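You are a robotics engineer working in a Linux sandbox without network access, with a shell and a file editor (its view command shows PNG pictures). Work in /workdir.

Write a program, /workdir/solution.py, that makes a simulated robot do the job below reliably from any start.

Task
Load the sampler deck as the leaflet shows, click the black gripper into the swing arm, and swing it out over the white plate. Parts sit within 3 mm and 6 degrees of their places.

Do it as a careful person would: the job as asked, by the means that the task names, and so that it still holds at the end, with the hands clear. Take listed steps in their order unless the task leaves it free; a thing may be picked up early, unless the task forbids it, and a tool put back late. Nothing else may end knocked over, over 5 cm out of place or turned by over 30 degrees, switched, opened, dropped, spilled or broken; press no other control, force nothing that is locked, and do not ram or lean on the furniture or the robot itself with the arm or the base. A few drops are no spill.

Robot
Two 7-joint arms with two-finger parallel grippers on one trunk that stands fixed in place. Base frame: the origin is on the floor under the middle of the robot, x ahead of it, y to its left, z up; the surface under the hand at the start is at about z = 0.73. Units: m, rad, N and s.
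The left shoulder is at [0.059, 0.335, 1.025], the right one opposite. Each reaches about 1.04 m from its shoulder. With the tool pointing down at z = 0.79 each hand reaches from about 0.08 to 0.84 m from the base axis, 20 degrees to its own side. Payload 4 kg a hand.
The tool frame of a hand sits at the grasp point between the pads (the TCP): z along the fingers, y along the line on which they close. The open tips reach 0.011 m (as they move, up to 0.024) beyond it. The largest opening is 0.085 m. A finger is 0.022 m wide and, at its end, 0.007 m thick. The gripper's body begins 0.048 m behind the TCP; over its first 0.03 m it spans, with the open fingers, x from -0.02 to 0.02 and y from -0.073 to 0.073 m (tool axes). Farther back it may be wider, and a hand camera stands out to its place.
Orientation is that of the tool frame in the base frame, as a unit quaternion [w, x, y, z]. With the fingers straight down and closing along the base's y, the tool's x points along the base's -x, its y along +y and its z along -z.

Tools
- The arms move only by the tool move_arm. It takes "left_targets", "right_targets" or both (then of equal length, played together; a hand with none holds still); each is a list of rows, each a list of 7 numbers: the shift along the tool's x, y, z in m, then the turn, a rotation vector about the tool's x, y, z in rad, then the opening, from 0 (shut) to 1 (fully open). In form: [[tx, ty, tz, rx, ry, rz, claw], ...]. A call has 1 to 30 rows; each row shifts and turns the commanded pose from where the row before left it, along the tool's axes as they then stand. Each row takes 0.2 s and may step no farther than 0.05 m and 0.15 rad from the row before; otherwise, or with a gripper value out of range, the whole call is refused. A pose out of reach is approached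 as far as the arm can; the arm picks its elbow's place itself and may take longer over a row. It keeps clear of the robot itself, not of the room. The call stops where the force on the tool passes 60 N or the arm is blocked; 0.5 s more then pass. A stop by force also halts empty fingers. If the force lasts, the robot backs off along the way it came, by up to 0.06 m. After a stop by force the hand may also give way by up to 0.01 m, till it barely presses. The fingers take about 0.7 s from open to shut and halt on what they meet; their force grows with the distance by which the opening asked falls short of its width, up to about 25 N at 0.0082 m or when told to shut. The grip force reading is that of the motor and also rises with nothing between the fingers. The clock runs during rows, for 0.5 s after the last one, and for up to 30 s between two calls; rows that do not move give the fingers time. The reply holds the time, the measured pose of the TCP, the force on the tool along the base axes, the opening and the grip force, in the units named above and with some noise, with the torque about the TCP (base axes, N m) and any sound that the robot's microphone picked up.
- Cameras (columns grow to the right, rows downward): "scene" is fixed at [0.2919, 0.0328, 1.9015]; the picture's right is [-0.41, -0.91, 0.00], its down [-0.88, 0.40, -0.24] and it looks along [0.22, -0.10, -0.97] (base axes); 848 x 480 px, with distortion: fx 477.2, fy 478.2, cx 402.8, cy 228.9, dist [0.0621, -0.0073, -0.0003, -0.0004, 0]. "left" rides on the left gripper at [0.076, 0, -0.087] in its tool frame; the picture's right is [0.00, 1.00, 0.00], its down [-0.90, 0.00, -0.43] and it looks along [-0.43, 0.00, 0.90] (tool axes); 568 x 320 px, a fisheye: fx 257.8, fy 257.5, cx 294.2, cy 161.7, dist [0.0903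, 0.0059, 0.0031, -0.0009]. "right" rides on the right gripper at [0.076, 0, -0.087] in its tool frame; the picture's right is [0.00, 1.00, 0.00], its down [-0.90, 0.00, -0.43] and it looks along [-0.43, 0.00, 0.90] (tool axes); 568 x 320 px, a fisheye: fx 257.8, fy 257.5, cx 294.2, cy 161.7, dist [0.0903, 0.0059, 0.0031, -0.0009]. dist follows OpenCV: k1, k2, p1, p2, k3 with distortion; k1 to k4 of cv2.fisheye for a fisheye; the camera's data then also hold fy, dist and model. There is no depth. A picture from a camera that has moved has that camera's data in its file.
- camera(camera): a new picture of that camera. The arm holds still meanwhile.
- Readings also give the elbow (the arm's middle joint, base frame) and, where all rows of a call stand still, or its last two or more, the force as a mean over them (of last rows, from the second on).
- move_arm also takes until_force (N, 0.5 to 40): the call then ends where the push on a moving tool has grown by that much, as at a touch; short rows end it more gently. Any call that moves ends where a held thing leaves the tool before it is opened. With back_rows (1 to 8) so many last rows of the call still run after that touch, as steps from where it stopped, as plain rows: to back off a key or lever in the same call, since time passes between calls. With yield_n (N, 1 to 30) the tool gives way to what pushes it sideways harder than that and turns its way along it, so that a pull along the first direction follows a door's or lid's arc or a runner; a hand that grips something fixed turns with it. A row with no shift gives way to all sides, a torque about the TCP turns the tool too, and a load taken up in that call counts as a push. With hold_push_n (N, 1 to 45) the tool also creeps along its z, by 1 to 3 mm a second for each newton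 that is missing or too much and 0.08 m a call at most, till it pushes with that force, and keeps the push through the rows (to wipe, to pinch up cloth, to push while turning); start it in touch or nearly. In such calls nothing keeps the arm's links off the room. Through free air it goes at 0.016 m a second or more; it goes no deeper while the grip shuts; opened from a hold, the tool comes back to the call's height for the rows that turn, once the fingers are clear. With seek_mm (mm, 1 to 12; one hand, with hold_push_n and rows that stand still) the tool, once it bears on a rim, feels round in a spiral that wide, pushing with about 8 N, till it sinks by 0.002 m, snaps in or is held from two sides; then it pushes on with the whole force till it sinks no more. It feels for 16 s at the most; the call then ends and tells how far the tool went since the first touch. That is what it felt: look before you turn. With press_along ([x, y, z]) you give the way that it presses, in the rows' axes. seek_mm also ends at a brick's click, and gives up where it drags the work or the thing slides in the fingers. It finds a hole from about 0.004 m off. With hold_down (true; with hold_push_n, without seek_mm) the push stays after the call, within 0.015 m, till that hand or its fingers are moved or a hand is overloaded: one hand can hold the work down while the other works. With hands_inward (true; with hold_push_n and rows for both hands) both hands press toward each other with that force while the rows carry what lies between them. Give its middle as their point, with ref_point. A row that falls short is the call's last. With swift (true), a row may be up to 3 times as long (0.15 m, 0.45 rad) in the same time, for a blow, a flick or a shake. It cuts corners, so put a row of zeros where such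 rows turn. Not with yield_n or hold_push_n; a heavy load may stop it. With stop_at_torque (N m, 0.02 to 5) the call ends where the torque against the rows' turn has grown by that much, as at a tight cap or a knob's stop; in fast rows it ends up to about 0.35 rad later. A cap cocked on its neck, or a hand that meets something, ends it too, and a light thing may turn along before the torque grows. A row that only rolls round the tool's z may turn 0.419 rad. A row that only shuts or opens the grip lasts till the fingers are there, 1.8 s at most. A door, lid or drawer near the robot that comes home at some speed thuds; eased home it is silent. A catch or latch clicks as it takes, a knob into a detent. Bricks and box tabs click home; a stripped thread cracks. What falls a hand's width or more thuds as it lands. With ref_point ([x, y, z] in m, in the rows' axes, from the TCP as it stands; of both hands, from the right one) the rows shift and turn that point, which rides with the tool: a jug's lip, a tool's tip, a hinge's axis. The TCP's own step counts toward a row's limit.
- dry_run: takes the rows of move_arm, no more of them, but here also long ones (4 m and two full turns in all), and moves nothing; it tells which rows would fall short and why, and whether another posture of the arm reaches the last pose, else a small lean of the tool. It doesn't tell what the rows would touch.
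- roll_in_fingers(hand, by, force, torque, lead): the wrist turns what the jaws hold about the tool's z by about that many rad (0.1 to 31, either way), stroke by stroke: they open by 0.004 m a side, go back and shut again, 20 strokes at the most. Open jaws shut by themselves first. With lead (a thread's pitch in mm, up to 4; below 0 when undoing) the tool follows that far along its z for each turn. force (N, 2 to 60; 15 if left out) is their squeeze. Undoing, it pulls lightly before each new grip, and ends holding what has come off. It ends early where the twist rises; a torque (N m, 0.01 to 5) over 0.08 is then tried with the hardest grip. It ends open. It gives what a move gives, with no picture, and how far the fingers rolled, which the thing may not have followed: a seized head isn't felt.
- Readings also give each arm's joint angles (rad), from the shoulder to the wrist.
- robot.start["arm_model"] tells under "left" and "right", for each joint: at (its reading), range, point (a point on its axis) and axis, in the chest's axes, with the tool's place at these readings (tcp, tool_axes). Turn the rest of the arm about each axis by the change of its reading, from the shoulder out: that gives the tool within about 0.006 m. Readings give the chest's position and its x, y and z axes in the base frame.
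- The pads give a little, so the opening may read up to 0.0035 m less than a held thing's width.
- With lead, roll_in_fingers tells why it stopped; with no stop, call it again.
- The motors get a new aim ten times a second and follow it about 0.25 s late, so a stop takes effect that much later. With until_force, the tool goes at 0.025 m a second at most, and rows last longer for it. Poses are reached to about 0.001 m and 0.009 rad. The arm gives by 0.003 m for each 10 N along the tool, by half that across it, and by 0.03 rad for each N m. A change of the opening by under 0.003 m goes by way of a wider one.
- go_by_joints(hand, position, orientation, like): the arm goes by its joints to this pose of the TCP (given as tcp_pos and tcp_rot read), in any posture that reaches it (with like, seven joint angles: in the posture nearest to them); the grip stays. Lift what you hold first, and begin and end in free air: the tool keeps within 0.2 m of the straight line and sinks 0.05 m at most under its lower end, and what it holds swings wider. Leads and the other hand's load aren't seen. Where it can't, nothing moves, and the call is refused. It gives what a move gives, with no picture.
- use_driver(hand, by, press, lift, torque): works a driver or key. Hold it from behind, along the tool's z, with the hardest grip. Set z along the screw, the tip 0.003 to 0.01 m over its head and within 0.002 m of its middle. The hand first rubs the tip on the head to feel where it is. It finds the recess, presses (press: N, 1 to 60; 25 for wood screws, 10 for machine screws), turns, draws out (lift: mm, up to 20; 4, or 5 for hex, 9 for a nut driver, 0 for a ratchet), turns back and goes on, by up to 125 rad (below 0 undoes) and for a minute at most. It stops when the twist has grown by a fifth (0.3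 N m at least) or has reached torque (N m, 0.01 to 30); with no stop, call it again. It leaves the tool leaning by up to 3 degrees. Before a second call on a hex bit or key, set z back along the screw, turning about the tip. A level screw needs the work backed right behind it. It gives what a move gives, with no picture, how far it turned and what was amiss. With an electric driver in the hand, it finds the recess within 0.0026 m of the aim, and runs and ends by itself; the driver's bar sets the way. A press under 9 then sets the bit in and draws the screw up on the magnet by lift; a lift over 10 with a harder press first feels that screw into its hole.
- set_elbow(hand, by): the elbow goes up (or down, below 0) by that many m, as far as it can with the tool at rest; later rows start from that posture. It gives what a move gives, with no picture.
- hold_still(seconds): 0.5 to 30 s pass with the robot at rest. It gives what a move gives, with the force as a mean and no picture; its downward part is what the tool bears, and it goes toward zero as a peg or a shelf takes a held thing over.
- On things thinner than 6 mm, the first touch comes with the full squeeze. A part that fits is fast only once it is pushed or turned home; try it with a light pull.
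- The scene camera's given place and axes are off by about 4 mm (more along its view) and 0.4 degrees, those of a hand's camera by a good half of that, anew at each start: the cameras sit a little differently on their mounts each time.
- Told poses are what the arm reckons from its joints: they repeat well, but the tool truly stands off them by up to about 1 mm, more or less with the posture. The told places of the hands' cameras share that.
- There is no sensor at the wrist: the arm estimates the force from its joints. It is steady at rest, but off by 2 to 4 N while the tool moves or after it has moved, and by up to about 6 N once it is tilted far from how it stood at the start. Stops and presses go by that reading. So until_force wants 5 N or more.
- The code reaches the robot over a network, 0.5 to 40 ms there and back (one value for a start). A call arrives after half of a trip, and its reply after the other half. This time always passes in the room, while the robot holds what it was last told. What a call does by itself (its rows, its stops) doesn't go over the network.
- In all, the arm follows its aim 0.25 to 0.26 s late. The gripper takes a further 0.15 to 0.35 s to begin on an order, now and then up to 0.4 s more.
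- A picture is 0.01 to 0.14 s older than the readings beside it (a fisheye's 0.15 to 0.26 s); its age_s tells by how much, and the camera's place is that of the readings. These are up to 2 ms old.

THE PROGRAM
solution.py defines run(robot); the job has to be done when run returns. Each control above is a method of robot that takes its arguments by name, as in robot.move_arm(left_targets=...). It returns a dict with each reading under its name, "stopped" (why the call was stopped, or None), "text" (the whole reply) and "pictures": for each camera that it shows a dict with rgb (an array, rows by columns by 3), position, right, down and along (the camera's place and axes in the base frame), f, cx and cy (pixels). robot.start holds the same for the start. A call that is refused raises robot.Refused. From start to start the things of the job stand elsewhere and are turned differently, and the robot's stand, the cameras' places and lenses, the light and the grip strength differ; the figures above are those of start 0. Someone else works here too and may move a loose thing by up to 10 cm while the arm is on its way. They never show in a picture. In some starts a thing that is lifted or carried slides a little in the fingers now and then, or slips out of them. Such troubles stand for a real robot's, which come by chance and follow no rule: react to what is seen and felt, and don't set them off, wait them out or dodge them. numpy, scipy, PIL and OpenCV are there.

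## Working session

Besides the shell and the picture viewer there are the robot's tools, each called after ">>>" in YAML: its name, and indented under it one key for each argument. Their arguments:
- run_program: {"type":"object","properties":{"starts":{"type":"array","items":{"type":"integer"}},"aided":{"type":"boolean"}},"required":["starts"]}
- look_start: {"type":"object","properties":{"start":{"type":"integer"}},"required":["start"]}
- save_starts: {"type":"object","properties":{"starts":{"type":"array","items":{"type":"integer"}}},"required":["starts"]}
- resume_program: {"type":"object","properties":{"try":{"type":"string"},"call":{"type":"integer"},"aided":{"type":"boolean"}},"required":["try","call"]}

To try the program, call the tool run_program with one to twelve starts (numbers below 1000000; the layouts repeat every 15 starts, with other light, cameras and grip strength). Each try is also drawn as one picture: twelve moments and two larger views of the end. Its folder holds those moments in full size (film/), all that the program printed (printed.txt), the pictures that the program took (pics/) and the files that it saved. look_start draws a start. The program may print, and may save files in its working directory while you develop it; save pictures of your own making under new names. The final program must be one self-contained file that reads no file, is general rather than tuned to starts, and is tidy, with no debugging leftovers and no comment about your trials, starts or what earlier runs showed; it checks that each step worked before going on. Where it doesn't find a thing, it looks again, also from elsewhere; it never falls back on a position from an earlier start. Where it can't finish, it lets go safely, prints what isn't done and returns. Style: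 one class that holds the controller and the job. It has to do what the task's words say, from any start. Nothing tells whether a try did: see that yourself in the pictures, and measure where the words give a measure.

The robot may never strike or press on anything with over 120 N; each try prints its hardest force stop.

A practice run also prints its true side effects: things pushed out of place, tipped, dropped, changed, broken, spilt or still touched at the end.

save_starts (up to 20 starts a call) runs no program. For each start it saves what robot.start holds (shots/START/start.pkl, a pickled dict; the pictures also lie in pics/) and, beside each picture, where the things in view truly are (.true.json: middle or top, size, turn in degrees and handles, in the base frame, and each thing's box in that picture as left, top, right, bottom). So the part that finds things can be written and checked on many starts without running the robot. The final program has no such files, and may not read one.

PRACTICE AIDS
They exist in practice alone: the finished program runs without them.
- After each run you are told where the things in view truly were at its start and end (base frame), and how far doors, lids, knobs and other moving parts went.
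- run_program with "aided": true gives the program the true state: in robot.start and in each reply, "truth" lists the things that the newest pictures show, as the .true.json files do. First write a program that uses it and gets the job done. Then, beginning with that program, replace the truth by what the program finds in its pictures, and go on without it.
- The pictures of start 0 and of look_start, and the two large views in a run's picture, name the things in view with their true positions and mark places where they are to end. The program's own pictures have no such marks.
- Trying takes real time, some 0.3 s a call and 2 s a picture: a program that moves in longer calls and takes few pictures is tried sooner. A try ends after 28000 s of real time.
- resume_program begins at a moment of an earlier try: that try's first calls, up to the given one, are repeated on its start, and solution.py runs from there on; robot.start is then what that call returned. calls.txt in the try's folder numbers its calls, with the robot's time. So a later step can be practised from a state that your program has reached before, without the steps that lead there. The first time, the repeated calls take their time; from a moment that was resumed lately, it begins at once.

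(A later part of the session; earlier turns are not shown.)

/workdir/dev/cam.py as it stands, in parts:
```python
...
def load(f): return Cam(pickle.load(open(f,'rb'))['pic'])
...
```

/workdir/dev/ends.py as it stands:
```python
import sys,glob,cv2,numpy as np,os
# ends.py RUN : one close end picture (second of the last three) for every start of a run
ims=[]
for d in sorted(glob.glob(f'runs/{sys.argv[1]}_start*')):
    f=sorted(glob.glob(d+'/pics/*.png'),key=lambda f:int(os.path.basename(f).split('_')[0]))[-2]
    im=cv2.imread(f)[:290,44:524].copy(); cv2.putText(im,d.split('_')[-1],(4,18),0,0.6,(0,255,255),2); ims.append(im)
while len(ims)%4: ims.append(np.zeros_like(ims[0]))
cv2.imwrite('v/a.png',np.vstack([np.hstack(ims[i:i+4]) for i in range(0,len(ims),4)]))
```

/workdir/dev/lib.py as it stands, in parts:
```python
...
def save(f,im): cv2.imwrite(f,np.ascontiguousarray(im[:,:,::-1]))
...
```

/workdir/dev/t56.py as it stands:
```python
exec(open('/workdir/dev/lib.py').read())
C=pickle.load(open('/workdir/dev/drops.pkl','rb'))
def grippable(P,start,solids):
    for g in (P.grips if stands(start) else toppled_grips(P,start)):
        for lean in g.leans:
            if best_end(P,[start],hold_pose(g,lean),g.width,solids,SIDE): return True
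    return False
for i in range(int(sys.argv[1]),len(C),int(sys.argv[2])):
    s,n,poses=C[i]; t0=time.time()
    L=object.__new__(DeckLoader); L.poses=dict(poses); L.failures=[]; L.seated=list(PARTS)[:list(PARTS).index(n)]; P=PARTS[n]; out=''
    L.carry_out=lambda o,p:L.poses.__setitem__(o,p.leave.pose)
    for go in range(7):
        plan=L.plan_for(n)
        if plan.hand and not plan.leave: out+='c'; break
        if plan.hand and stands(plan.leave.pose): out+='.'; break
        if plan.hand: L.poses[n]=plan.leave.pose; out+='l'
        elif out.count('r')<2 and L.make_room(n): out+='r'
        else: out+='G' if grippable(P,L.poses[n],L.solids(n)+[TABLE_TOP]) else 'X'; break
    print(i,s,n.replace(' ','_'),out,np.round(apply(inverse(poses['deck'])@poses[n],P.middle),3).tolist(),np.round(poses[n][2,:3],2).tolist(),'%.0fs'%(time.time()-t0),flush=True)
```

>>> run_program:
  starts: [148,149,150,151,152,153,154,155,156,157,158,159]

```text
start 148: the program ran to its end; ended at 468 s after 249 calls; force stops 0; side effects: none; picture: runs/054_start148/film.png
truly, at the start (base frame, m): tip rack middle [0.417, 0.267, 0.757], turned -141.0 degrees; tube block middle [0.373, -0.079, 0.745], turned -36.0 degrees; blue trough middle [0.392, 0.14, 0.751], turned 125.0 degrees; orange trough middle [0.742, 0.365, 0.751], turned 57.0 degrees; assay plate middle [0.387, -0.344, 0.739], turned 100.0 degrees; plate cover middle [0.568, -0.385, 0.741], turned -107.0 degrees; dye vial middle [0.552, -0.294, 0.761], turned -40.0 degrees; waste cup middle [0.835, -0.378, 0.757], turned -91.0 degrees; red cryo tube middle [0.594, 0.242, 0.762], turned 149.0 degrees; yellow cryo tube middle [0.545, 0.279, 0.762], turned 96.0 degrees; green cryo tube middle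 [0.55, 0.169, 0.762], turned 162.0 degrees; purple cryo tube middle [0.856, 0.217, 0.762], turned -124.0 degrees; plate gripper middle [0.46, -0.211, 0.782], turned 49.0 degrees; swing arm middle [0.655, -0.2, 0.849], turned to 0.0 degrees (shut 0.0, open 90.0); cryo tube stand middle [0.74, 0.225, 0.742], turned -90.0 degrees; green fitting middle [0.398, 0.53, 0.736], turned 0.0 degrees
truly, at the end (base frame, m): tip rack middle [0.545, 0.075, 0.769], turned -90.0 degrees; tube block middle [0.545, 0.006, 0.757], turned -90.0 degrees; blue trough middle [0.545, -0.05, 0.763], turned 90.0 degrees; orange trough middle [0.545, -0.102, 0.763], turned 90.0 degrees; assay plate middle [0.545, -0.175, 0.751], turned -90.0 degrees; plate cover middle [0.546, -0.176, 0.763], turned -90.0 degrees; dye vial middle [0.648, -0.02, 0.773], turned 5.0 degrees; waste cup middle [0.647, 0.065, 0.77], turned -61.0 degrees; red cryo tube middle [0.505, 0.006, 0.778], turned 149.0 degrees; yellow cryo tube middle [0.532, 0.007, 0.778], turned 171.0 degrees; green cryo tube middle [0.559, 0.006, 0.778], turned 161.0 degrees; purple cryo tube middle [0.585, 0.006, 0.778], turned 116.0 degrees; plate gripper middle [0.56, -0.175, 0.832], turned 0.0 degrees; green fitting middle [0.398, 0.53, 0.736], turned 0.0 degrees; blue fitting middle [0.361, 0.518, 0.736], turned 0.0 degrees; roller middle [0.495, -0.543, 0.742], turned -90.0 degrees
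truly, parts that move: swing arm turns from 0 (shut) to 90 (open) degrees: 0 at the start, 0 to 90 on the way, 90 at the end
The deck is loaded and the gripper is swung out over the plate.

start 149: the program ran to its end; ended at 484 s after 251 calls; force stops 0; side effects: none; picture: runs/054_start149/film.png
truly, at the start (base frame, m): tip rack middle [0.543, 0.124, 0.757], turned 95.0 degrees; tube block middle [0.373, 0.007, 0.745], turned -169.0 degrees; blue trough middle [0.632, 0.287, 0.751], turned -122.0 degrees; orange trough middle [0.363, 0.232, 0.751], turned 74.0 degrees; assay plate middle [0.528, -0.501, 0.739], turned -137.0 degrees; plate cover middle [0.591, -0.39, 0.741], turned -86.0 degrees; dye vial middle [0.717, -0.313, 0.761], turned 160.0 degrees; waste cup middle [0.715, -0.496, 0.757], turned -168.0 degrees; red cryo tube middle [0.3, 0.031, 0.762], turned 140.0 degrees; yellow cryo tube middle [0.629, 0.15, 0.762], turned 3.0 degrees; green cryo tube middle [0.516, 0.222, 0.762], turned 167.0 degrees; purple cryo tube middle [0.439, -0.06, 0.762], turned -172.0 degrees; plate gripper middle [0.383, -0.147, 0.782], turned 109.0 degrees; swing arm middle [0.655, -0.3, 0.849], turned to 0.0 degrees (shut 0.0, open 90.0); cryo tube stand middle [0.74, 0.125, 0.742], turned -90.0 degrees; green fitting middle [0.398, 0.43, 0.736], turned 0.0 degrees
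truly, at the end (base frame, m): tip rack middle [0.545, -0.025, 0.769], turned 90.0 degrees; tube block middle [0.545, -0.094, 0.757], turned 90.0 degrees; blue trough middle [0.545, -0.15, 0.763], turned -90.0 degrees; orange trough middle [0.545, -0.202, 0.763], turned -90.0 degrees; assay plate middle [0.545, -0.275, 0.751], turned -90.0 degrees; plate cover middle [0.546, -0.275, 0.763], turned -90.0 degrees; dye vial middle [0.647, -0.12, 0.773], turned 160.0 degrees; waste cup middle [0.647, -0.035, 0.77], turned 162.0 degrees; red cryo tube middle [0.505, -0.094, 0.778], turned -160.0 degrees; yellow cryo tube middle [0.531, -0.094, 0.778], turned 139.0 degrees; green cryo tube middle [0.558, -0.094, 0.778], turned -103.0 degrees; purple cryo tube middle [0.585, -0.094, 0.778], turned -142.0 degrees; plate gripper middle [0.56, -0.275, 0.832], turned 0.0 degrees; roller middle [0.495, -0.601, 0.742], turned -90.0 degrees; roller middle [0.495, -0.643, 0.742], turned -90.0 degrees; green fitting middle [0.398, 0.43, 0.736], turned 0.0 degrees
truly, parts that move: swing arm turns from 0 (shut) to 90 (open) degrees: 0 at the start, 0 to 90 on the way, 90 at the end
The deck is loaded and the gripper is swung out over the plate.

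start 150: the program ran to its end; ended at 474 s after 248 calls; force stops 0; side effects: none; picture: runs/054_start150/film.png
truly, at the start (base frame, m): tip rack middle [0.479, 0.198, 0.757], turned 39.0 degrees; tube block middle [0.406, -0.036, 0.745], turned -43.0 degrees; blue trough middle [0.559, 0.398, 0.751], turned -135.0 degrees; orange trough middle [0.64, 0.258, 0.751], turned -64.0 degrees; assay plate middle [0.498, -0.441, 0.739], turned -98.0 degrees; plate cover middle [0.681, -0.322, 0.741], turned -118.0 degrees; dye vial middle [0.721, -0.433, 0.761], turned 23.0 degrees; waste cup middle [0.928, -0.39, 0.757], turned 35.0 degrees; red cryo tube middle [0.885, 0.189, 0.762], turned 45.0 degrees; yellow cryo tube middle [0.837, 0.199, 0.762], turned 163.0 degrees; green cryo tube middle [0.629, 0.152, 0.762], turned -175.0 degrees; purple cryo tube middle [0.669, 0.18, 0.762], turned 117.0 degrees; plate gripper middle [0.463, -0.205, 0.782], turned 50.0 degrees; swing arm middle [0.705, -0.2, 0.849], turned to 0.0 degrees (shut 0.0, open 90.0)
truly, at the end (base frame, m): tip rack middle [0.595, 0.075, 0.769], turned 90.0 degrees; tube block middle [0.595, 0.006, 0.757], turned 90.0 degrees; blue trough middle [0.595, -0.05, 0.763], turned 90.0 degrees; orange trough middle [0.595, -0.102, 0.763], turned -90.0 degrees; assay plate middle [0.595, -0.175, 0.751], turned -90.0 degrees; plate cover middle [0.596, -0.175, 0.763], turned -90.0 degrees; dye vial middle [0.697, -0.02, 0.773], turned 53.0 degrees; waste cup middle [0.697, 0.065, 0.77], turned 20.0 degrees; red cryo tube middle [0.556, 0.006, 0.778], turned 59.0 degrees; yellow cryo tube middle [0.582, 0.006, 0.778], turned 177.0 degrees; green cryo tube middle [0.608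, 0.006, 0.778], turned -70.0 degrees; purple cryo tube middle [0.636, 0.006, 0.778], turned -3.0 degrees; plate gripper middle [0.61, -0.175, 0.832], turned 0.0 degrees; blue fitting middle [0.411, 0.518, 0.736], turned 0.0 degrees; yellow fitting middle [0.374, 0.53, 0.736], turned 0.0 degrees; green fitting middle [0.448, 0.53, 0.736], turned 0.0 degrees
truly, parts that move: swing arm turns from 0 (shut) to 90 (open) degrees: 0 at the start, 0 to 90 on the way, 90 at the end
The deck is loaded and the gripper is swung out over the plate.

start 151: the program ran to its end; ended at 516 s after 271 calls; force stops 0; side effects: none; picture: runs/054_start151/film.png
truly, at the start (base frame, m): tip rack middle [0.568, 0.345, 0.757], turned -164.0 degrees; tube block middle [0.638, 0.2, 0.745], turned 90.0 degrees; blue trough middle [0.66, 0.336, 0.751], turned -174.0 degrees; orange trough middle [0.391, 0.046, 0.751], turned 6.0 degrees; assay plate middle [0.667, -0.288, 0.739], turned -89.0 degrees; plate cover middle [0.428, -0.356, 0.741], turned 142.0 degrees; dye vial middle [0.445, -0.114, 0.761], turned 0.0 degrees; waste cup middle [0.785, -0.314, 0.757], turned -101.0 degrees; red cryo tube middle [0.732, 0.382, 0.762], turned 159.0 degrees; yellow cryo tube middle [0.829, 0.223, 0.762], turned -14.0 degrees; green cryo tube middle [0.716, -0.073, 0.762], turned 163.0 degrees; purple cryo tube middle [0.716, 0.091, 0.762], turned -14.0 degrees; plate gripper middle [0.349, -0.14, 0.782], turned -140.0 degrees; swing arm middle [0.655, -0.15, 0.849], turned to 0.0 degrees (shut 0.0, open 90.0); roller middle [0.495, -0.451, 0.742], turned -90.0 degrees; roller middle [0.495, -0.493, 0.742], turned -90.0 degrees
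truly, at the end (base frame, m): tip rack middle [0.545, 0.125, 0.769], turned -90.0 degrees; tube block middle [0.545, 0.056, 0.757], turned 90.0 degrees; blue trough middle [0.545, 0.0, 0.763], turned -90.0 degrees; orange trough middle [0.545, -0.052, 0.763], turned 90.0 degrees; assay plate middle [0.545, -0.125, 0.751], turned -90.0 degrees; plate cover middle [0.546, -0.124, 0.763], turned -90.0 degrees; dye vial middle [0.648, 0.03, 0.773], turned -135.0 degrees; waste cup middle [0.648, 0.115, 0.77], turned -56.0 degrees; red cryo tube middle [0.505, 0.056, 0.778], turned 159.0 degrees; yellow cryo tube middle [0.531, 0.056, 0.778], turned 31.0 degrees; green cryo tube middle [0.558, 0.056, 0.778], turned 163.0 degrees; purple cryo tube middle [0.586, 0.056, 0.778], turned 76.0 degrees; plate gripper middle [0.56, -0.125, 0.832], turned 0.0 degrees; green fitting middle [0.398, 0.58, 0.736], turned 0.0 degrees; blue fitting middle [0.361, 0.568, 0.736], turned 0.0 degrees; roller middle [0.495, -0.535, 0.742], turned -90.0 degrees
truly, parts that move: swing arm turns from 0 (shut) to 90 (open) degrees: 0 at the start, 0 to 90 on the way, 90 at the end
The deck is loaded and the gripper is swung out over the plate.

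start 152: the program ran to its end; ended at 495 s after 243 calls; force stops 0; side effects: none; picture: runs/054_start152/film.png
truly, at the start (base frame, m): tip rack middle [0.372, -0.026, 0.757], turned -58.0 degrees; tube block middle [0.45, 0.284, 0.745], turned -14.0 degrees; blue trough middle [0.624, 0.201, 0.751], turned 94.0 degrees; orange trough middle [0.359, 0.107, 0.751], turned 99.0 degrees; assay plate middle [0.569, -0.402, 0.739], turned -155.0 degrees; plate cover middle [0.717, -0.366, 0.741], turned 117.0 degrees; dye vial middle [0.601, -0.27, 0.761], turned -124.0 degrees; waste cup middle [0.878, -0.356, 0.757], turned -150.0 degrees; red cryo tube middle [0.619, 0.263, 0.762], turned -170.0 degrees; yellow cryo tube middle [0.669, 0.288, 0.762], turned 115.0 degrees; green cryo tube middle [0.797, 0.355, 0.762], turned -89.0 degrees; purple cryo tube middle [0.447, 0.149, 0.762], turned 66.0 degrees; plate gripper middle [0.468, -0.243, 0.782], turned -142.0 degrees; swing arm middle [0.655, -0.2, 0.849], turned to 0.0 degrees (shut 0.0, open 90.0)
truly, at the end (base frame, m): tip rack middle [0.545, 0.075, 0.769], turned 90.0 degrees; tube block middle [0.545, 0.006, 0.757], turned 90.0 degrees; blue trough middle [0.545, -0.05, 0.763], turned -90.0 degrees; orange trough middle [0.545, -0.102, 0.763], turned 90.0 degrees; assay plate middle [0.545, -0.175, 0.751], turned -90.0 degrees; plate cover middle [0.546, -0.175, 0.763], turned 89.0 degrees; dye vial middle [0.648, -0.019, 0.773], turned -169.0 degrees; waste cup middle [0.646, 0.065, 0.77], turned 150.0 degrees; red cryo tube middle [0.503, 0.006, 0.778], turned -170.0 degrees; yellow cryo tube middle [0.531, 0.006, 0.778], turned 114.0 degrees; green cryo tube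 middle [0.558, 0.006, 0.778], turned -90.0 degrees; purple cryo tube middle [0.586, 0.006, 0.778], turned 51.0 degrees; plate gripper middle [0.56, -0.175, 0.832], turned 0.0 degrees; green fitting middle [0.398, 0.53, 0.736], turned 0.0 degrees; roller middle [0.495, -0.543, 0.742], turned -90.0 degrees; roller middle [0.495, -0.585, 0.742], turned -90.0 degrees
truly, parts that move: swing arm turns from 0 (shut) to 90 (open) degrees: 0 at the start, 0 to 90 on the way, 90 at the end
The deck is loaded and the gripper is swung out over the plate.

start 153: the program ran to its end; ended at 581 s after 290 calls; force stops 0; side effects: none; picture: runs/054_start153/film.png
truly, at the start (base frame, m): tip rack middle [0.593, 0.283, 0.757], turned 85.0 degrees; tube block middle [0.651, 0.162, 0.745], turned 85.0 degrees; blue trough middle [0.429, 0.201, 0.751], turned 178.0 degrees; orange trough middle [0.699, 0.284, 0.751], turned -148.0 degrees; assay plate middle [0.632, -0.296, 0.739], turned -106.0 degrees; plate cover middle [0.822, -0.362, 0.741], turned -64.0 degrees; dye vial middle [0.645, -0.416, 0.761], turned -13.0 degrees; waste cup middle [0.836, -0.457, 0.757], turned 95.0 degrees; red cryo tube middle [0.457, 0.339, 0.762], turned 52.0 degrees; yellow cryo tube middle [0.93, 0.173, 0.762], turned -180.0 degrees; green cryo tube middle [0.435, 0.094, 0.762], turned 50.0 degrees; purple cryo tube middle [0.51, 0.319, 0.762], turned 100.0 degrees; plate gripper middle [0.428, -0.054, 0.782], turned -101.0 degrees; swing arm middle [0.705, -0.2, 0.849], turned to 0.0 degrees (shut 0.0, open 90.0)
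truly, at the end (base frame, m): tip rack middle [0.595, 0.075, 0.769], turned 90.0 degrees; tube block middle [0.595, 0.006, 0.757], turned 90.0 degrees; blue trough middle [0.595, -0.05, 0.763], turned 90.0 degrees; orange trough middle [0.595, -0.102, 0.763], turned 90.0 degrees; assay plate middle [0.595, -0.175, 0.751], turned -90.0 degrees; plate cover middle [0.596, -0.176, 0.763], turned -90.0 degrees; dye vial middle [0.697, -0.019, 0.773], turned 17.0 degrees; waste cup middle [0.697, 0.066, 0.77], turned 155.0 degrees; red cryo tube middle [0.555, 0.006, 0.778], turned 172.0 degrees; yellow cryo tube middle [0.583, 0.006, 0.778], turned -165.0 degrees; green cryo tube middle [0.609, 0.006, 0.778], turned -174.0 degrees; purple cryo tube middle [0.636, 0.006, 0.778], turned 70.0 degrees; plate gripper middle [0.61, -0.175, 0.832], turned 0.0 degrees; blue fitting middle [0.411, 0.518, 0.736], turned 0.0 degrees; yellow fitting middle [0.374, 0.53, 0.736], turned 0.0 degrees; green fitting middle [0.448, 0.53, 0.736], turned 0.0 degrees
truly, parts that move: swing arm turns from 0 (shut) to 90 (open) degrees: 0 at the start, 0 to 90 on the way, 90 at the end
Setback with the blue trough: the grip has the wrong width.
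Setback with the yellow tube: it is not seen in the fingers.
The deck is loaded and the gripper is swung out over the plate.

start 154: the program ran to its end; ended at 837 s after 387 calls; force stops 0; side effects: none; picture: runs/054_start154/film.png
truly, at the start (base frame, m): tip rack middle [0.595, 0.398, 0.757], turned 5.0 degrees; tube block middle [0.439, 0.052, 0.745], turned 104.0 degrees; blue trough middle [0.762, 0.142, 0.751], turned -171.0 degrees; orange trough middle [0.451, 0.257, 0.751], turned -169.0 degrees; assay plate middle [0.723, -0.375, 0.739], turned -148.0 degrees; plate cover middle [0.672, -0.258, 0.741], turned -85.0 degrees; dye vial middle [0.597, -0.333, 0.761], turned 6.0 degrees; waste cup middle [0.831, -0.305, 0.757], turned 79.0 degrees; red cryo tube middle [0.64, 0.207, 0.762], turned -97.0 degrees; yellow cryo tube middle [0.722, 0.388, 0.762], turned 88.0 degrees; green cryo tube middle [0.669, 0.333, 0.762], turned -142.0 degrees; purple cryo tube middle [0.882, 0.225, 0.762], turned -64.0 degrees; plate gripper middle [0.493, -0.353, 0.782], turned -146.0 degrees; swing arm middle [0.705, -0.15, 0.849], turned to 0.0 degrees (shut 0.0, open 90.0); roller middle [0.545, -0.451, 0.742], turned -90.0 degrees; roller middle [0.545, -0.493, 0.742], turned -90.0 degrees
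truly, at the end (base frame, m): tip rack middle [0.595, 0.125, 0.769], turned 90.0 degrees; tube block middle [0.595, 0.056, 0.757], turned -90.0 degrees; blue trough middle [0.595, 0.0, 0.763], turned -90.0 degrees; orange trough middle [0.595, -0.052, 0.763], turned -90.0 degrees; assay plate middle [0.595, -0.125, 0.751], turned -90.0 degrees; plate cover middle [0.595, -0.124, 0.763], turned -90.0 degrees; dye vial middle [0.697, 0.031, 0.773], turned -9.0 degrees; waste cup middle [0.698, 0.115, 0.77], turned 93.0 degrees; red cryo tube middle [0.555, 0.057, 0.778], turned -22.0 degrees; yellow cryo tube middle [0.582, 0.056, 0.778], turned 87.0 degrees; green cryo tube middle [0.609, 0.056, 0.778], turned -67.0 degrees; purple cryo tube middle [0.637, 0.056, 0.778], turned 11.0 degrees; plate gripper middle [0.61, -0.125, 0.832], turned 0.0 degrees; blue fitting middle [0.411, 0.568, 0.736], turned 0.0 degrees; yellow fitting middle [0.374, 0.58, 0.736], turned 0.0 degrees; green fitting middle [0.448, 0.58, 0.736], turned 0.0 degrees
truly, parts that move: swing arm turns from 0 (shut) to 90 (open) degrees: 0 at the start, 0 to 90 on the way, 90 at the end
Setback with the tip rack: the grip has the wrong width.
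Setback with the black gripper: stopped in row 15 (right hand): the held thing left the tool; the commanded pose is now the measured one.
Setback with the black gripper: stopped in row 29 (right hand): the held thing left the tool; the commanded pose is now the measured one.
The deck is loaded and the gripper is swung out over the plate.

start 155: the program ran to its end; ended at 495 s after 256 calls; force stops 0; side effects: none; picture: runs/054_start155/film.png
truly, at the start (base frame, m): tip rack middle [0.329, 0.205, 0.757], turned -30.0 degrees; tube block middle [0.557, 0.386, 0.745], turned 80.0 degrees; blue trough middle [0.646, 0.537, 0.751], turned -68.0 degrees; orange trough middle [0.669, 0.384, 0.751], turned -32.0 degrees; assay plate middle [0.85, -0.166, 0.739], turned 113.0 degrees; plate cover middle [0.55, -0.148, 0.741], turned -70.0 degrees; dye vial middle [0.799, -0.273, 0.761], turned 116.0 degrees; waste cup middle [0.674, -0.073, 0.757], turned -152.0 degrees; red cryo tube middle [0.796, 0.443, 0.762], turned 164.0 degrees; yellow cryo tube middle [0.714, 0.248, 0.762], turned -15.0 degrees; green cryo tube middle [0.722, 0.082, 0.762], turned 169.0 degrees; purple cryo tube middle [0.791, 0.574, 0.762], turned -152.0 degrees; plate gripper middle [0.346, 0.085, 0.782], turned 137.0 degrees; swing arm middle [0.655, 0.0, 0.849], turned to 0.0 degrees (shut 0.0, open 90.0); roller middle [0.495, -0.301, 0.742], turned -90.0 degrees; roller middle [0.495, -0.343, 0.742], turned -90.0 degrees
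truly, at the end (base frame, m): tip rack middle [0.545, 0.275, 0.769], turned 90.0 degrees; tube block middle [0.545, 0.206, 0.757], turned 90.0 degrees; blue trough middle [0.545, 0.15, 0.763], turned -90.0 degrees; orange trough middle [0.545, 0.098, 0.763], turned 90.0 degrees; assay plate middle [0.545, 0.025, 0.751], turned 90.0 degrees; plate cover middle [0.546, 0.025, 0.763], turned 90.0 degrees; dye vial middle [0.648, 0.18, 0.773], turned -169.0 degrees; waste cup middle [0.647, 0.266, 0.77], turned 149.0 degrees; red cryo tube middle [0.504, 0.206, 0.778], turned 149.0 degrees; yellow cryo tube middle [0.531, 0.206, 0.778], turned 15.0 degrees; green cryo tube middle [0.559, 0.206, 0.778], turned 169.0 degrees; purple cryo tube middle [0.585, 0.205, 0.778], turned -121.0 degrees; plate gripper middle [0.56, 0.025, 0.832], turned 0.0 degrees; rotor disc middle [0.525, -0.66, 0.739], turned -90.0 degrees; blue fitting middle [0.361, 0.718, 0.736], turned 0.0 degrees; green fitting middle [0.398, 0.73, 0.736], turned 0.0 degrees
truly, parts that move: swing arm turns from 0 (shut) to 90 (open) degrees: 0 at the start, 0 to 90 on the way, 90 at the end
The deck is loaded and the gripper is swung out over the plate.

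start 156: the program ran to its end; ended at 477 s after 253 calls; force stops 0; side effects: none; picture: runs/054_start156/film.png
truly, at the start (base frame, m): tip rack middle [0.403, 0.0, 0.757], turned 79.0 degrees; tube block middle [0.41, 0.23, 0.745], turned 6.0 degrees; blue trough middle [0.434, 0.093, 0.751], turned 121.0 degrees; orange trough middle [0.633, 0.258, 0.751], turned -83.0 degrees; assay plate middle [0.651, -0.386, 0.739], turned -109.0 degrees; plate cover middle [0.652, -0.237, 0.741], turned -85.0 degrees; dye vial middle [0.653, -0.309, 0.761], turned 12.0 degrees; waste cup middle [0.804, -0.403, 0.757], turned 176.0 degrees; red cryo tube middle [0.721, 0.342, 0.762], turned -141.0 degrees; yellow cryo tube middle [0.532, 0.275, 0.762], turned -15.0 degrees; green cryo tube middle [0.867, 0.154, 0.762], turned 20.0 degrees; purple cryo tube middle [0.666, 0.175, 0.762], turned 116.0 degrees; plate gripper middle [0.403, -0.19, 0.782], turned 55.0 degrees; swing arm middle [0.705, -0.15, 0.849], turned to 0.0 degrees (shut 0.0, open 90.0)
truly, at the end (base frame, m): tip rack middle [0.595, 0.125, 0.769], turned 90.0 degrees; tube block middle [0.595, 0.056, 0.757], turned 90.0 degrees; blue trough middle [0.595, 0.0, 0.763], turned -90.0 degrees; orange trough middle [0.595, -0.052, 0.763], turned -90.0 degrees; assay plate middle [0.595, -0.125, 0.751], turned -90.0 degrees; plate cover middle [0.595, -0.125, 0.763], turned -90.0 degrees; dye vial middle [0.697, 0.031, 0.773], turned -32.0 degrees; waste cup middle [0.697, 0.115, 0.77], turned -124.0 degrees; red cryo tube middle [0.556, 0.056, 0.778], turned -36.0 degrees; yellow cryo tube middle [0.583, 0.056, 0.778], turned -16.0 degrees; green cryo tube middle [0.609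, 0.055, 0.778], turned 35.0 degrees; purple cryo tube middle [0.636, 0.056, 0.778], turned -79.0 degrees; plate gripper middle [0.61, -0.125, 0.832], turned 0.0 degrees; green fitting middle [0.448, 0.58, 0.736], turned 0.0 degrees; white fitting middle [0.337, 0.568, 0.736], turned 0.0 degrees; red fitting middle [0.3, 0.58, 0.736], turned 0.0 degrees
truly, parts that move: swing arm turns from 0 (shut) to 90 (open) degrees: 0 at the start, 0 to 90 on the way, 90 at the end
The deck is loaded and the gripper is swung out over the plate.

start 157: the program ran to its end; ended at 541 s after 285 calls; force stops 0; side effects: none; picture: runs/054_start157/film.png
truly, at the start (base frame, m): tip rack middle [0.455, 0.331, 0.757], turned -176.0 degrees; tube block middle [0.432, 0.156, 0.745], turned -11.0 degrees; blue trough middle [0.606, 0.302, 0.751], turned -99.0 degrees; orange trough middle [0.621, 0.399, 0.751], turned 117.0 degrees; assay plate middle [0.35, -0.29, 0.739], turned -45.0 degrees; plate cover middle [0.631, -0.243, 0.741], turned -85.0 degrees; dye vial middle [0.682, -0.407, 0.761], turned -31.0 degrees; waste cup middle [0.603, -0.401, 0.757], turned 96.0 degrees; red cryo tube middle [0.714, 0.127, 0.762], turned -174.0 degrees; yellow cryo tube middle [0.65, 0.214, 0.762], turned -110.0 degrees; green cryo tube middle [0.504, 0.215, 0.762], turned -125.0 degrees; purple cryo tube middle [0.605, 0.225, 0.762], turned 42.0 degrees; plate gripper middle [0.775, -0.324, 0.782], turned -151.0 degrees; swing arm middle [0.655, -0.15, 0.849], turned to 0.0 degrees (shut 0.0, open 90.0)
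truly, at the end (base frame, m): tip rack middle [0.545, 0.125, 0.769], turned -90.0 degrees; tube block middle [0.545, 0.056, 0.757], turned 90.0 degrees; blue trough middle [0.545, 0.001, 0.763], turned -90.0 degrees; orange trough middle [0.545, -0.052, 0.763], turned 90.0 degrees; assay plate middle [0.545, -0.124, 0.751], turned 90.0 degrees; plate cover middle [0.545, -0.124, 0.763], turned 90.0 degrees; dye vial middle [0.647, 0.031, 0.773], turned 124.0 degrees; waste cup middle [0.647, 0.115, 0.77], turned -175.0 degrees; red cryo tube middle [0.504, 0.056, 0.778], turned -173.0 degrees; yellow cryo tube middle [0.532, 0.057, 0.778], turned -35.0 degrees; green cryo tube middle [0.559, 0.057, 0.778], turned -126.0 degrees; purple cryo tube middle [0.585, 0.057, 0.778], turned 117.0 degrees; plate gripper middle [0.56, -0.125, 0.832], turned 0.0 degrees; green fitting middle [0.398, 0.58, 0.736], turned 0.0 degrees; blue fitting middle [0.361, 0.568, 0.736], turned 0.0 degrees; roller middle [0.495, -0.535, 0.742], turned -90.0 degrees
truly, parts that move: swing arm turns from 0 (shut) to 90 (open) degrees: 0 at the start, 0 to 90 on the way, 90 at the end
Setback with the orange trough: stopped in row 8 (left hand): the held thing left the tool; the commanded pose is now the measured one.
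The deck is loaded and the gripper is swung out over the plate.

start 158: the program ran to its end; ended at 524 s after 272 calls; force stops 0; side effects: none; picture: runs/054_start158/film.png
truly, at the start (base frame, m): tip rack middle [0.723, 0.379, 0.757], turned -101.0 degrees; tube block middle [0.459, 0.171, 0.745], turned -7.0 degrees; blue trough middle [0.392, 0.007, 0.751], turned -113.0 degrees; orange trough middle [0.533, 0.298, 0.751], turned 147.0 degrees; assay plate middle [0.548, -0.398, 0.739], turned -119.0 degrees; plate cover middle [0.619, -0.292, 0.741], turned -79.0 degrees; dye vial middle [0.699, -0.377, 0.761], turned 149.0 degrees; waste cup middle [0.871, -0.341, 0.757], turned 152.0 degrees; red cryo tube middle [0.318, 0.218, 0.762], turned -137.0 degrees; yellow cryo tube middle [0.714, -0.081, 0.762], turned -178.0 degrees; green cryo tube middle [0.882, 0.231, 0.762], turned 98.0 degrees; purple cryo tube middle [0.651, 0.152, 0.762], turned 7.0 degrees; plate gripper middle [0.391, -0.169, 0.782], turned 36.0 degrees; swing arm middle [0.655, -0.2, 0.849], turned to 0.0 degrees (shut 0.0, open 90.0)
truly, at the end (base frame, m): tip rack middle [0.545, 0.075, 0.769], turned -90.0 degrees; tube block middle [0.545, 0.006, 0.757], turned 90.0 degrees; blue trough middle [0.545, -0.05, 0.763], turned -90.0 degrees; orange trough middle [0.545, -0.102, 0.763], turned -90.0 degrees; assay plate middle [0.545, -0.175, 0.751], turned -90.0 degrees; plate cover middle [0.545, -0.175, 0.763], turned -90.0 degrees; dye vial middle [0.647, -0.02, 0.773], turned -106.0 degrees; waste cup middle [0.647, 0.065, 0.77], turned -144.0 degrees; red cryo tube middle [0.504, 0.006, 0.778], turned -1.0 degrees; yellow cryo tube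 middle [0.531, 0.006, 0.778], turned 167.0 degrees; green cryo tube middle [0.559, 0.007, 0.778], turned 124.0 degrees; purple cryo tube middle [0.585, 0.007, 0.778], turned 52.0 degrees; plate gripper middle [0.56, -0.175, 0.832], turned 0.0 degrees; green fitting middle [0.398, 0.53, 0.736], turned 0.0 degrees; blue fitting middle [0.361, 0.518, 0.736], turned 0.0 degrees; roller middle [0.495, -0.543, 0.742], turned -90.0 degrees
truly, parts that move: swing arm turns from 0 (shut) to 90 (open) degrees: 0 at the start, 0 to 90 on the way, 90 at the end
The deck is loaded and the gripper is swung out over the plate.

start 159: the program ran to its end; ended at 548 s after 275 calls; force stops 0; side effects: none; picture: runs/054_start159/film.png
truly, at the start (base frame, m): tip rack middle [0.369, 0.121, 0.757], turned -71.0 degrees; tube block middle [0.616, 0.372, 0.745], turned 177.0 degrees; blue trough middle [0.448, 0.298, 0.751], turned 19.0 degrees; orange trough middle [0.786, 0.457, 0.751], turned 138.0 degrees; assay plate middle [0.583, -0.295, 0.739], turned -74.0 degrees; plate cover middle [0.647, -0.199, 0.741], turned -85.0 degrees; dye vial middle [0.366, -0.298, 0.761], turned 27.0 degrees; waste cup middle [0.824, -0.259, 0.757], turned -82.0 degrees; red cryo tube middle [0.696, 0.14, 0.762], turned 127.0 degrees; yellow cryo tube middle [0.528, 0.28, 0.762], turned 143.0 degrees; green cryo tube middle [0.859, 0.285, 0.762], turned 169.0 degrees; purple cryo tube middle [0.634, 0.233, 0.762], turned 41.0 degrees; plate gripper middle [0.38, -0.123, 0.782], turned -73.0 degrees; swing arm middle [0.655, -0.1, 0.849], turned to 0.0 degrees (shut 0.0, open 90.0); roller middle [0.495, -0.401, 0.742], turned -90.0 degrees; deck leaflet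 middle [0.844, 0.006, 0.863], turned -92.0 degrees
truly, at the end (base frame, m): tip rack middle [0.545, 0.175, 0.769], turned 90.0 degrees; tube block middle [0.545, 0.106, 0.757], turned 90.0 degrees; blue trough middle [0.545, 0.05, 0.763], turned 90.0 degrees; orange trough middle [0.545, -0.002, 0.763], turned 90.0 degrees; assay plate middle [0.545, -0.075, 0.751], turned 90.0 degrees; plate cover middle [0.546, -0.074, 0.763], turned -90.0 degrees; dye vial middle [0.646, 0.08, 0.773], turned -48.0 degrees; waste cup middle [0.647, 0.165, 0.77], turned -112.0 degrees; red cryo tube middle [0.505, 0.106, 0.778], turned 157.0 degrees; yellow cryo tube middle [0.532, 0.106, 0.778], turned 143.0 degrees; green cryo tube middle [0.559, 0.105, 0.778], turned -161.0 degrees; purple cryo tube middle [0.586, 0.106, 0.778], turned 26.0 degrees; plate gripper middle [0.56, -0.075, 0.832], turned 0.0 degrees; green fitting middle [0.398, 0.63, 0.736], turned 0.0 degrees; blue fitting middle [0.361, 0.618, 0.736], turned 0.0 degrees; roller middle [0.495, -0.485, 0.742], turned -90.0 degrees
truly, parts that move: swing arm turns from 0 (shut) to 90 (open) degrees: 0 at the start, 0 to 90 on the way, 90 at the end
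Setback with the tube block: the grip has the wrong width.
The deck is loaded and the gripper is swung out over the plate.
```

```bash
cd /workdir && python dev/ends.py 054; wc -l /tmp/t56.txt; pgrep -f t56.py; awk '{r=substr($4,length($4)); c[$3" "r]++} END{for(k in c) print k,c[k]}' /tmp/t56.txt | sort | tr '\n' ';'; echo; awk '$4 ~ /G$/ || $4 ~ /l$/ || $4 ~ /r$/' /tmp/t56.txt | head -40
```

```text
177 /tmp/t56.txt
16941
assay_plate . 12;black_gripper . 36;blue_trough . 16;dye_vial . 16;green_tube . 6;orange_trough . 16;plate_cover . 12;purple_tube . 6;red_tube . 6;tip_rack . 13;tube_block . 16;waste_cup . 14;waste_cup X 2;yellow_tube . 6;
```

View /workdir/v/a.png

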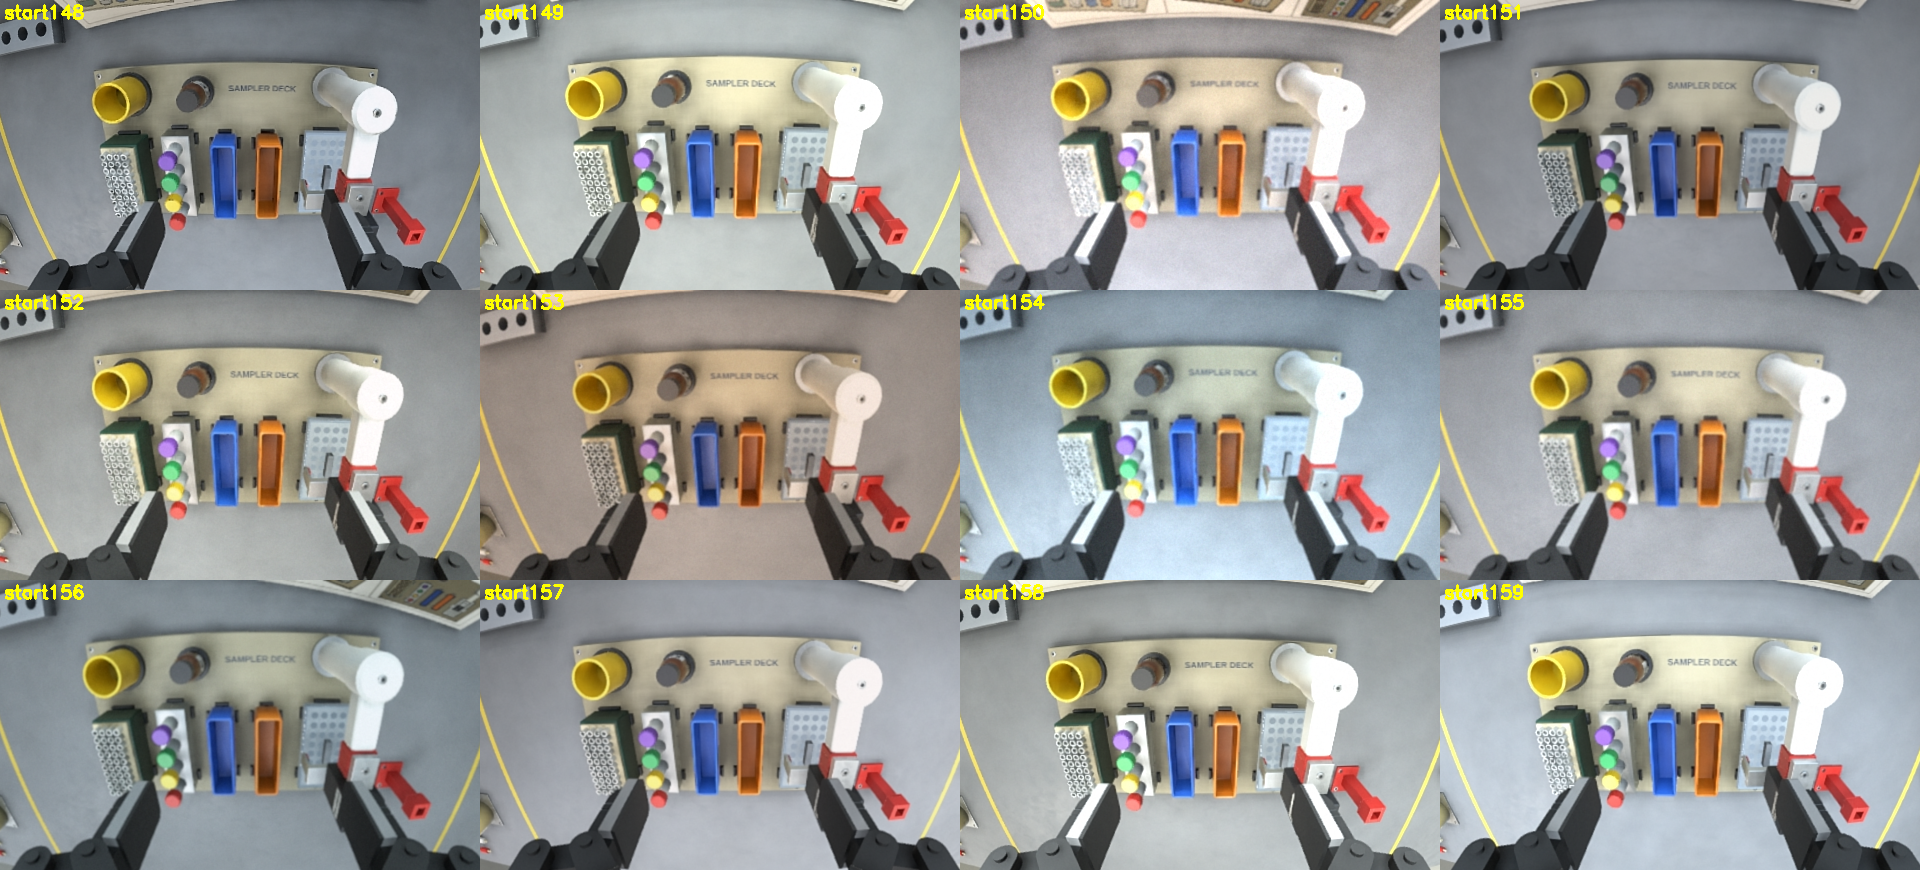

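```bash
cd /workdir && pkill -f t56.py; cp /tmp/t56.txt /tmp/t56a.txt; N=$(wc -l < /tmp/t56a.txt); export OMP_NUM_THREADS=1 OPENBLAS_NUM_THREADS=1; (nohup python dev/t56.py $N 2 > /tmp/t56b.txt 2>&1 &); (nohup python dev/t56.py $((N+1)) 2 > /tmp/t56c.txt 2>&1 &); python - <<'EOF'
import glob,json,os,numpy as np
from PIL import Image, ImageDraw
fs=sorted(glob.glob('runs/054_start153/pics/*_left.png'))
i=next(i for i,f in enumerate(fs) if int(os.path.basename(f)[:3])>150 and json.load(open(f[:-3]+'json'))['position'][0]>0.8 and json.load(open(f[:-3]+'json'))['position'][2]<0.97)
W=Image.new('RGB',(568*3,320*3))
for k,f in enumerate(fs[i:i+9]):
    im=Image.open(f); ImageDraw.Draw(im).text((4,4),os.path.basename(f)+str(json.load(open(f[:-3]+'json'))['position']),fill='yellow'); W.paste(im,(568*(k%3),320*(k//3)))
W.save('v/a.png')
EOF
```

```text
(no output)
```

View /workdir/v/a.png

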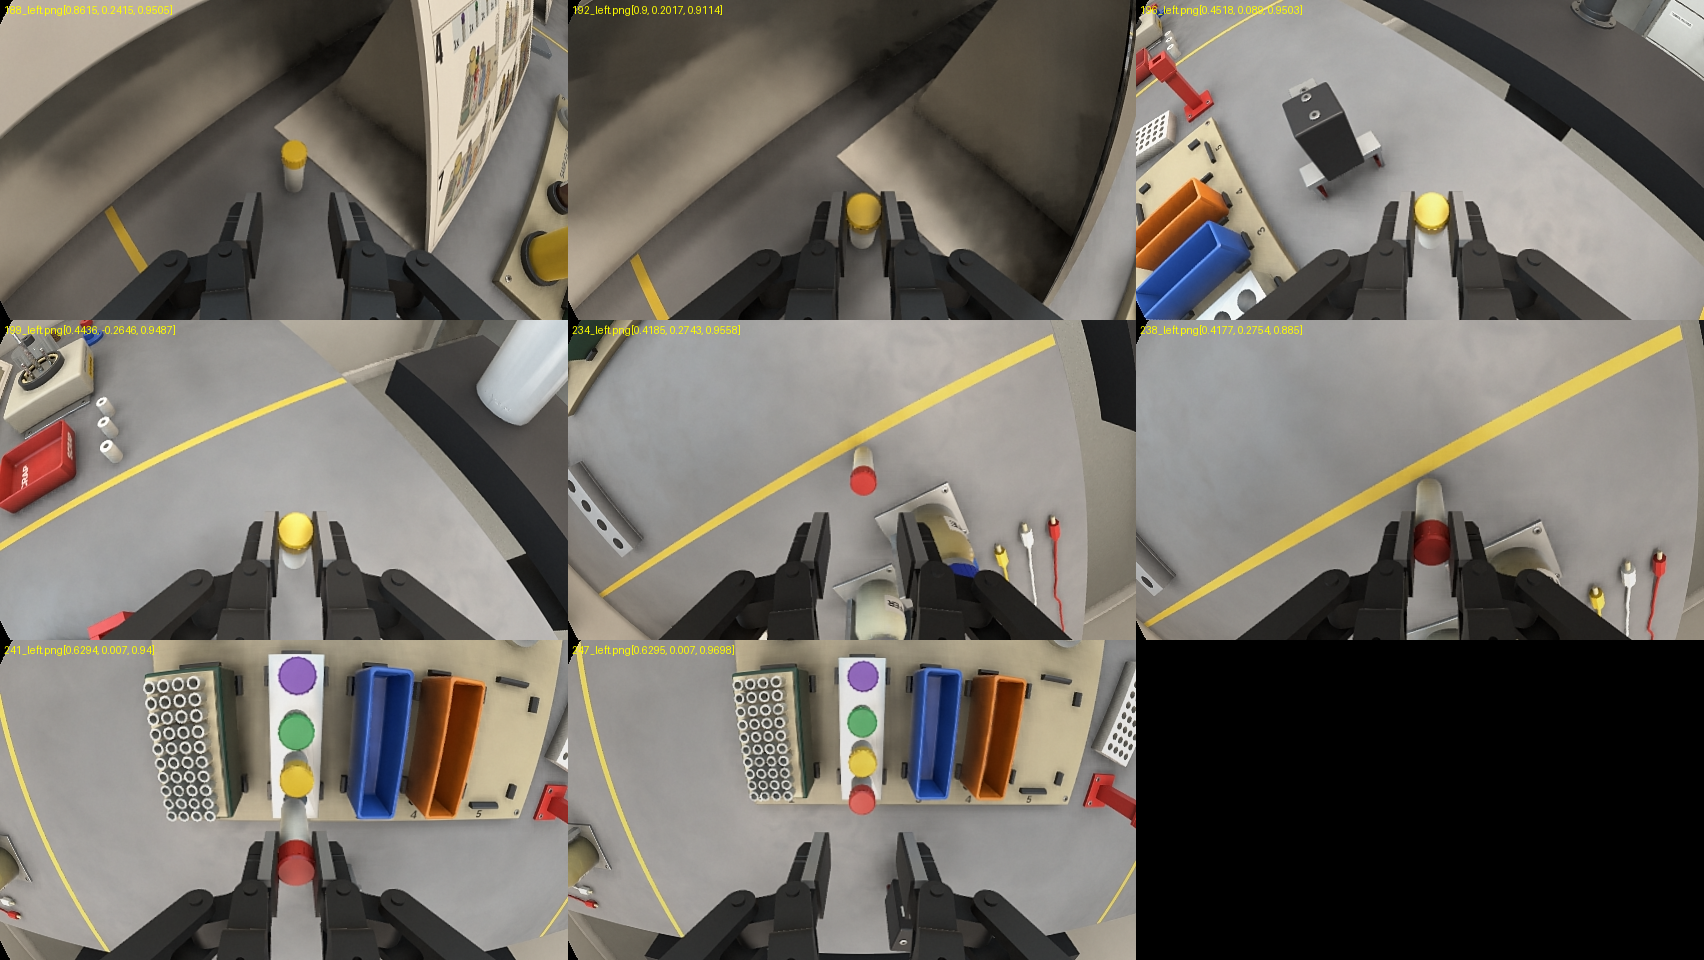

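```bash
cd /workdir && cat dev/rebuild.py | cut -c1-220
```

```text
# rebuilds the program's knowledge from the pictures of a plain run
exec(open('/workdir/dev/lib.py').read())
from PIL import Image
CAM=frame([.0758,0,-.0865],[-0.3485,-0.3485,1.5428])
def runpics(run,a,b,opening=OPEN):
    V=[]
    for f in sorted(glob.glob(f'/workdir/runs/{run}/pics/*.png')):
        n,h=os.path.basename(f)[:-4].split('_')
        if a<=int(n)<=b and h in SIDE:
            p=json.load(open(f[:-4]+'.json')); p['rgb']=np.array(Image.open(f).convert('RGB'))
            tool=make_view(p).told@inverse(CAM); v=make_view(p,h,tool,opening); v.name=n+h[0]; v.white=np.ones(3); V.append(v)
    return V
def rebuilt(run):
    L=object.__new__(DeckLoader); L.poses={}; L.seated=[]; L.strays=[]; L.doubts={n:0 for n in PARTS}; L.failures=[]; L.log=lambda *a:None
    L.mount={h:np.eye(4) for h in SIDE}; L.white={h:np.ones(3) for h in SIDE}
    V=runpics(run,0,0); yaws=np.radians(np.arange(-21,22,1.5))
    L.poses['deck']=max((fit_pose(V,DECK,g.pose,(0.01,0.01,0,0,0,0.03)) for g in search(V,DECK,np.eye(4),(0.6,0),(0.35,0.55),yaws,3,0.003)),key=lambda f:f.agreement).pose
    V=runpics(run,1,40)[:16]; L.calibrate(V); L.find_leaflet(V); L.find_swing_arm(V); L.first=V
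    return L
def calibrated(L,V):
    for v in V: v.pose=v.told@L.mount[v.hand]; v.white=L.white[v.hand]
    return V
```

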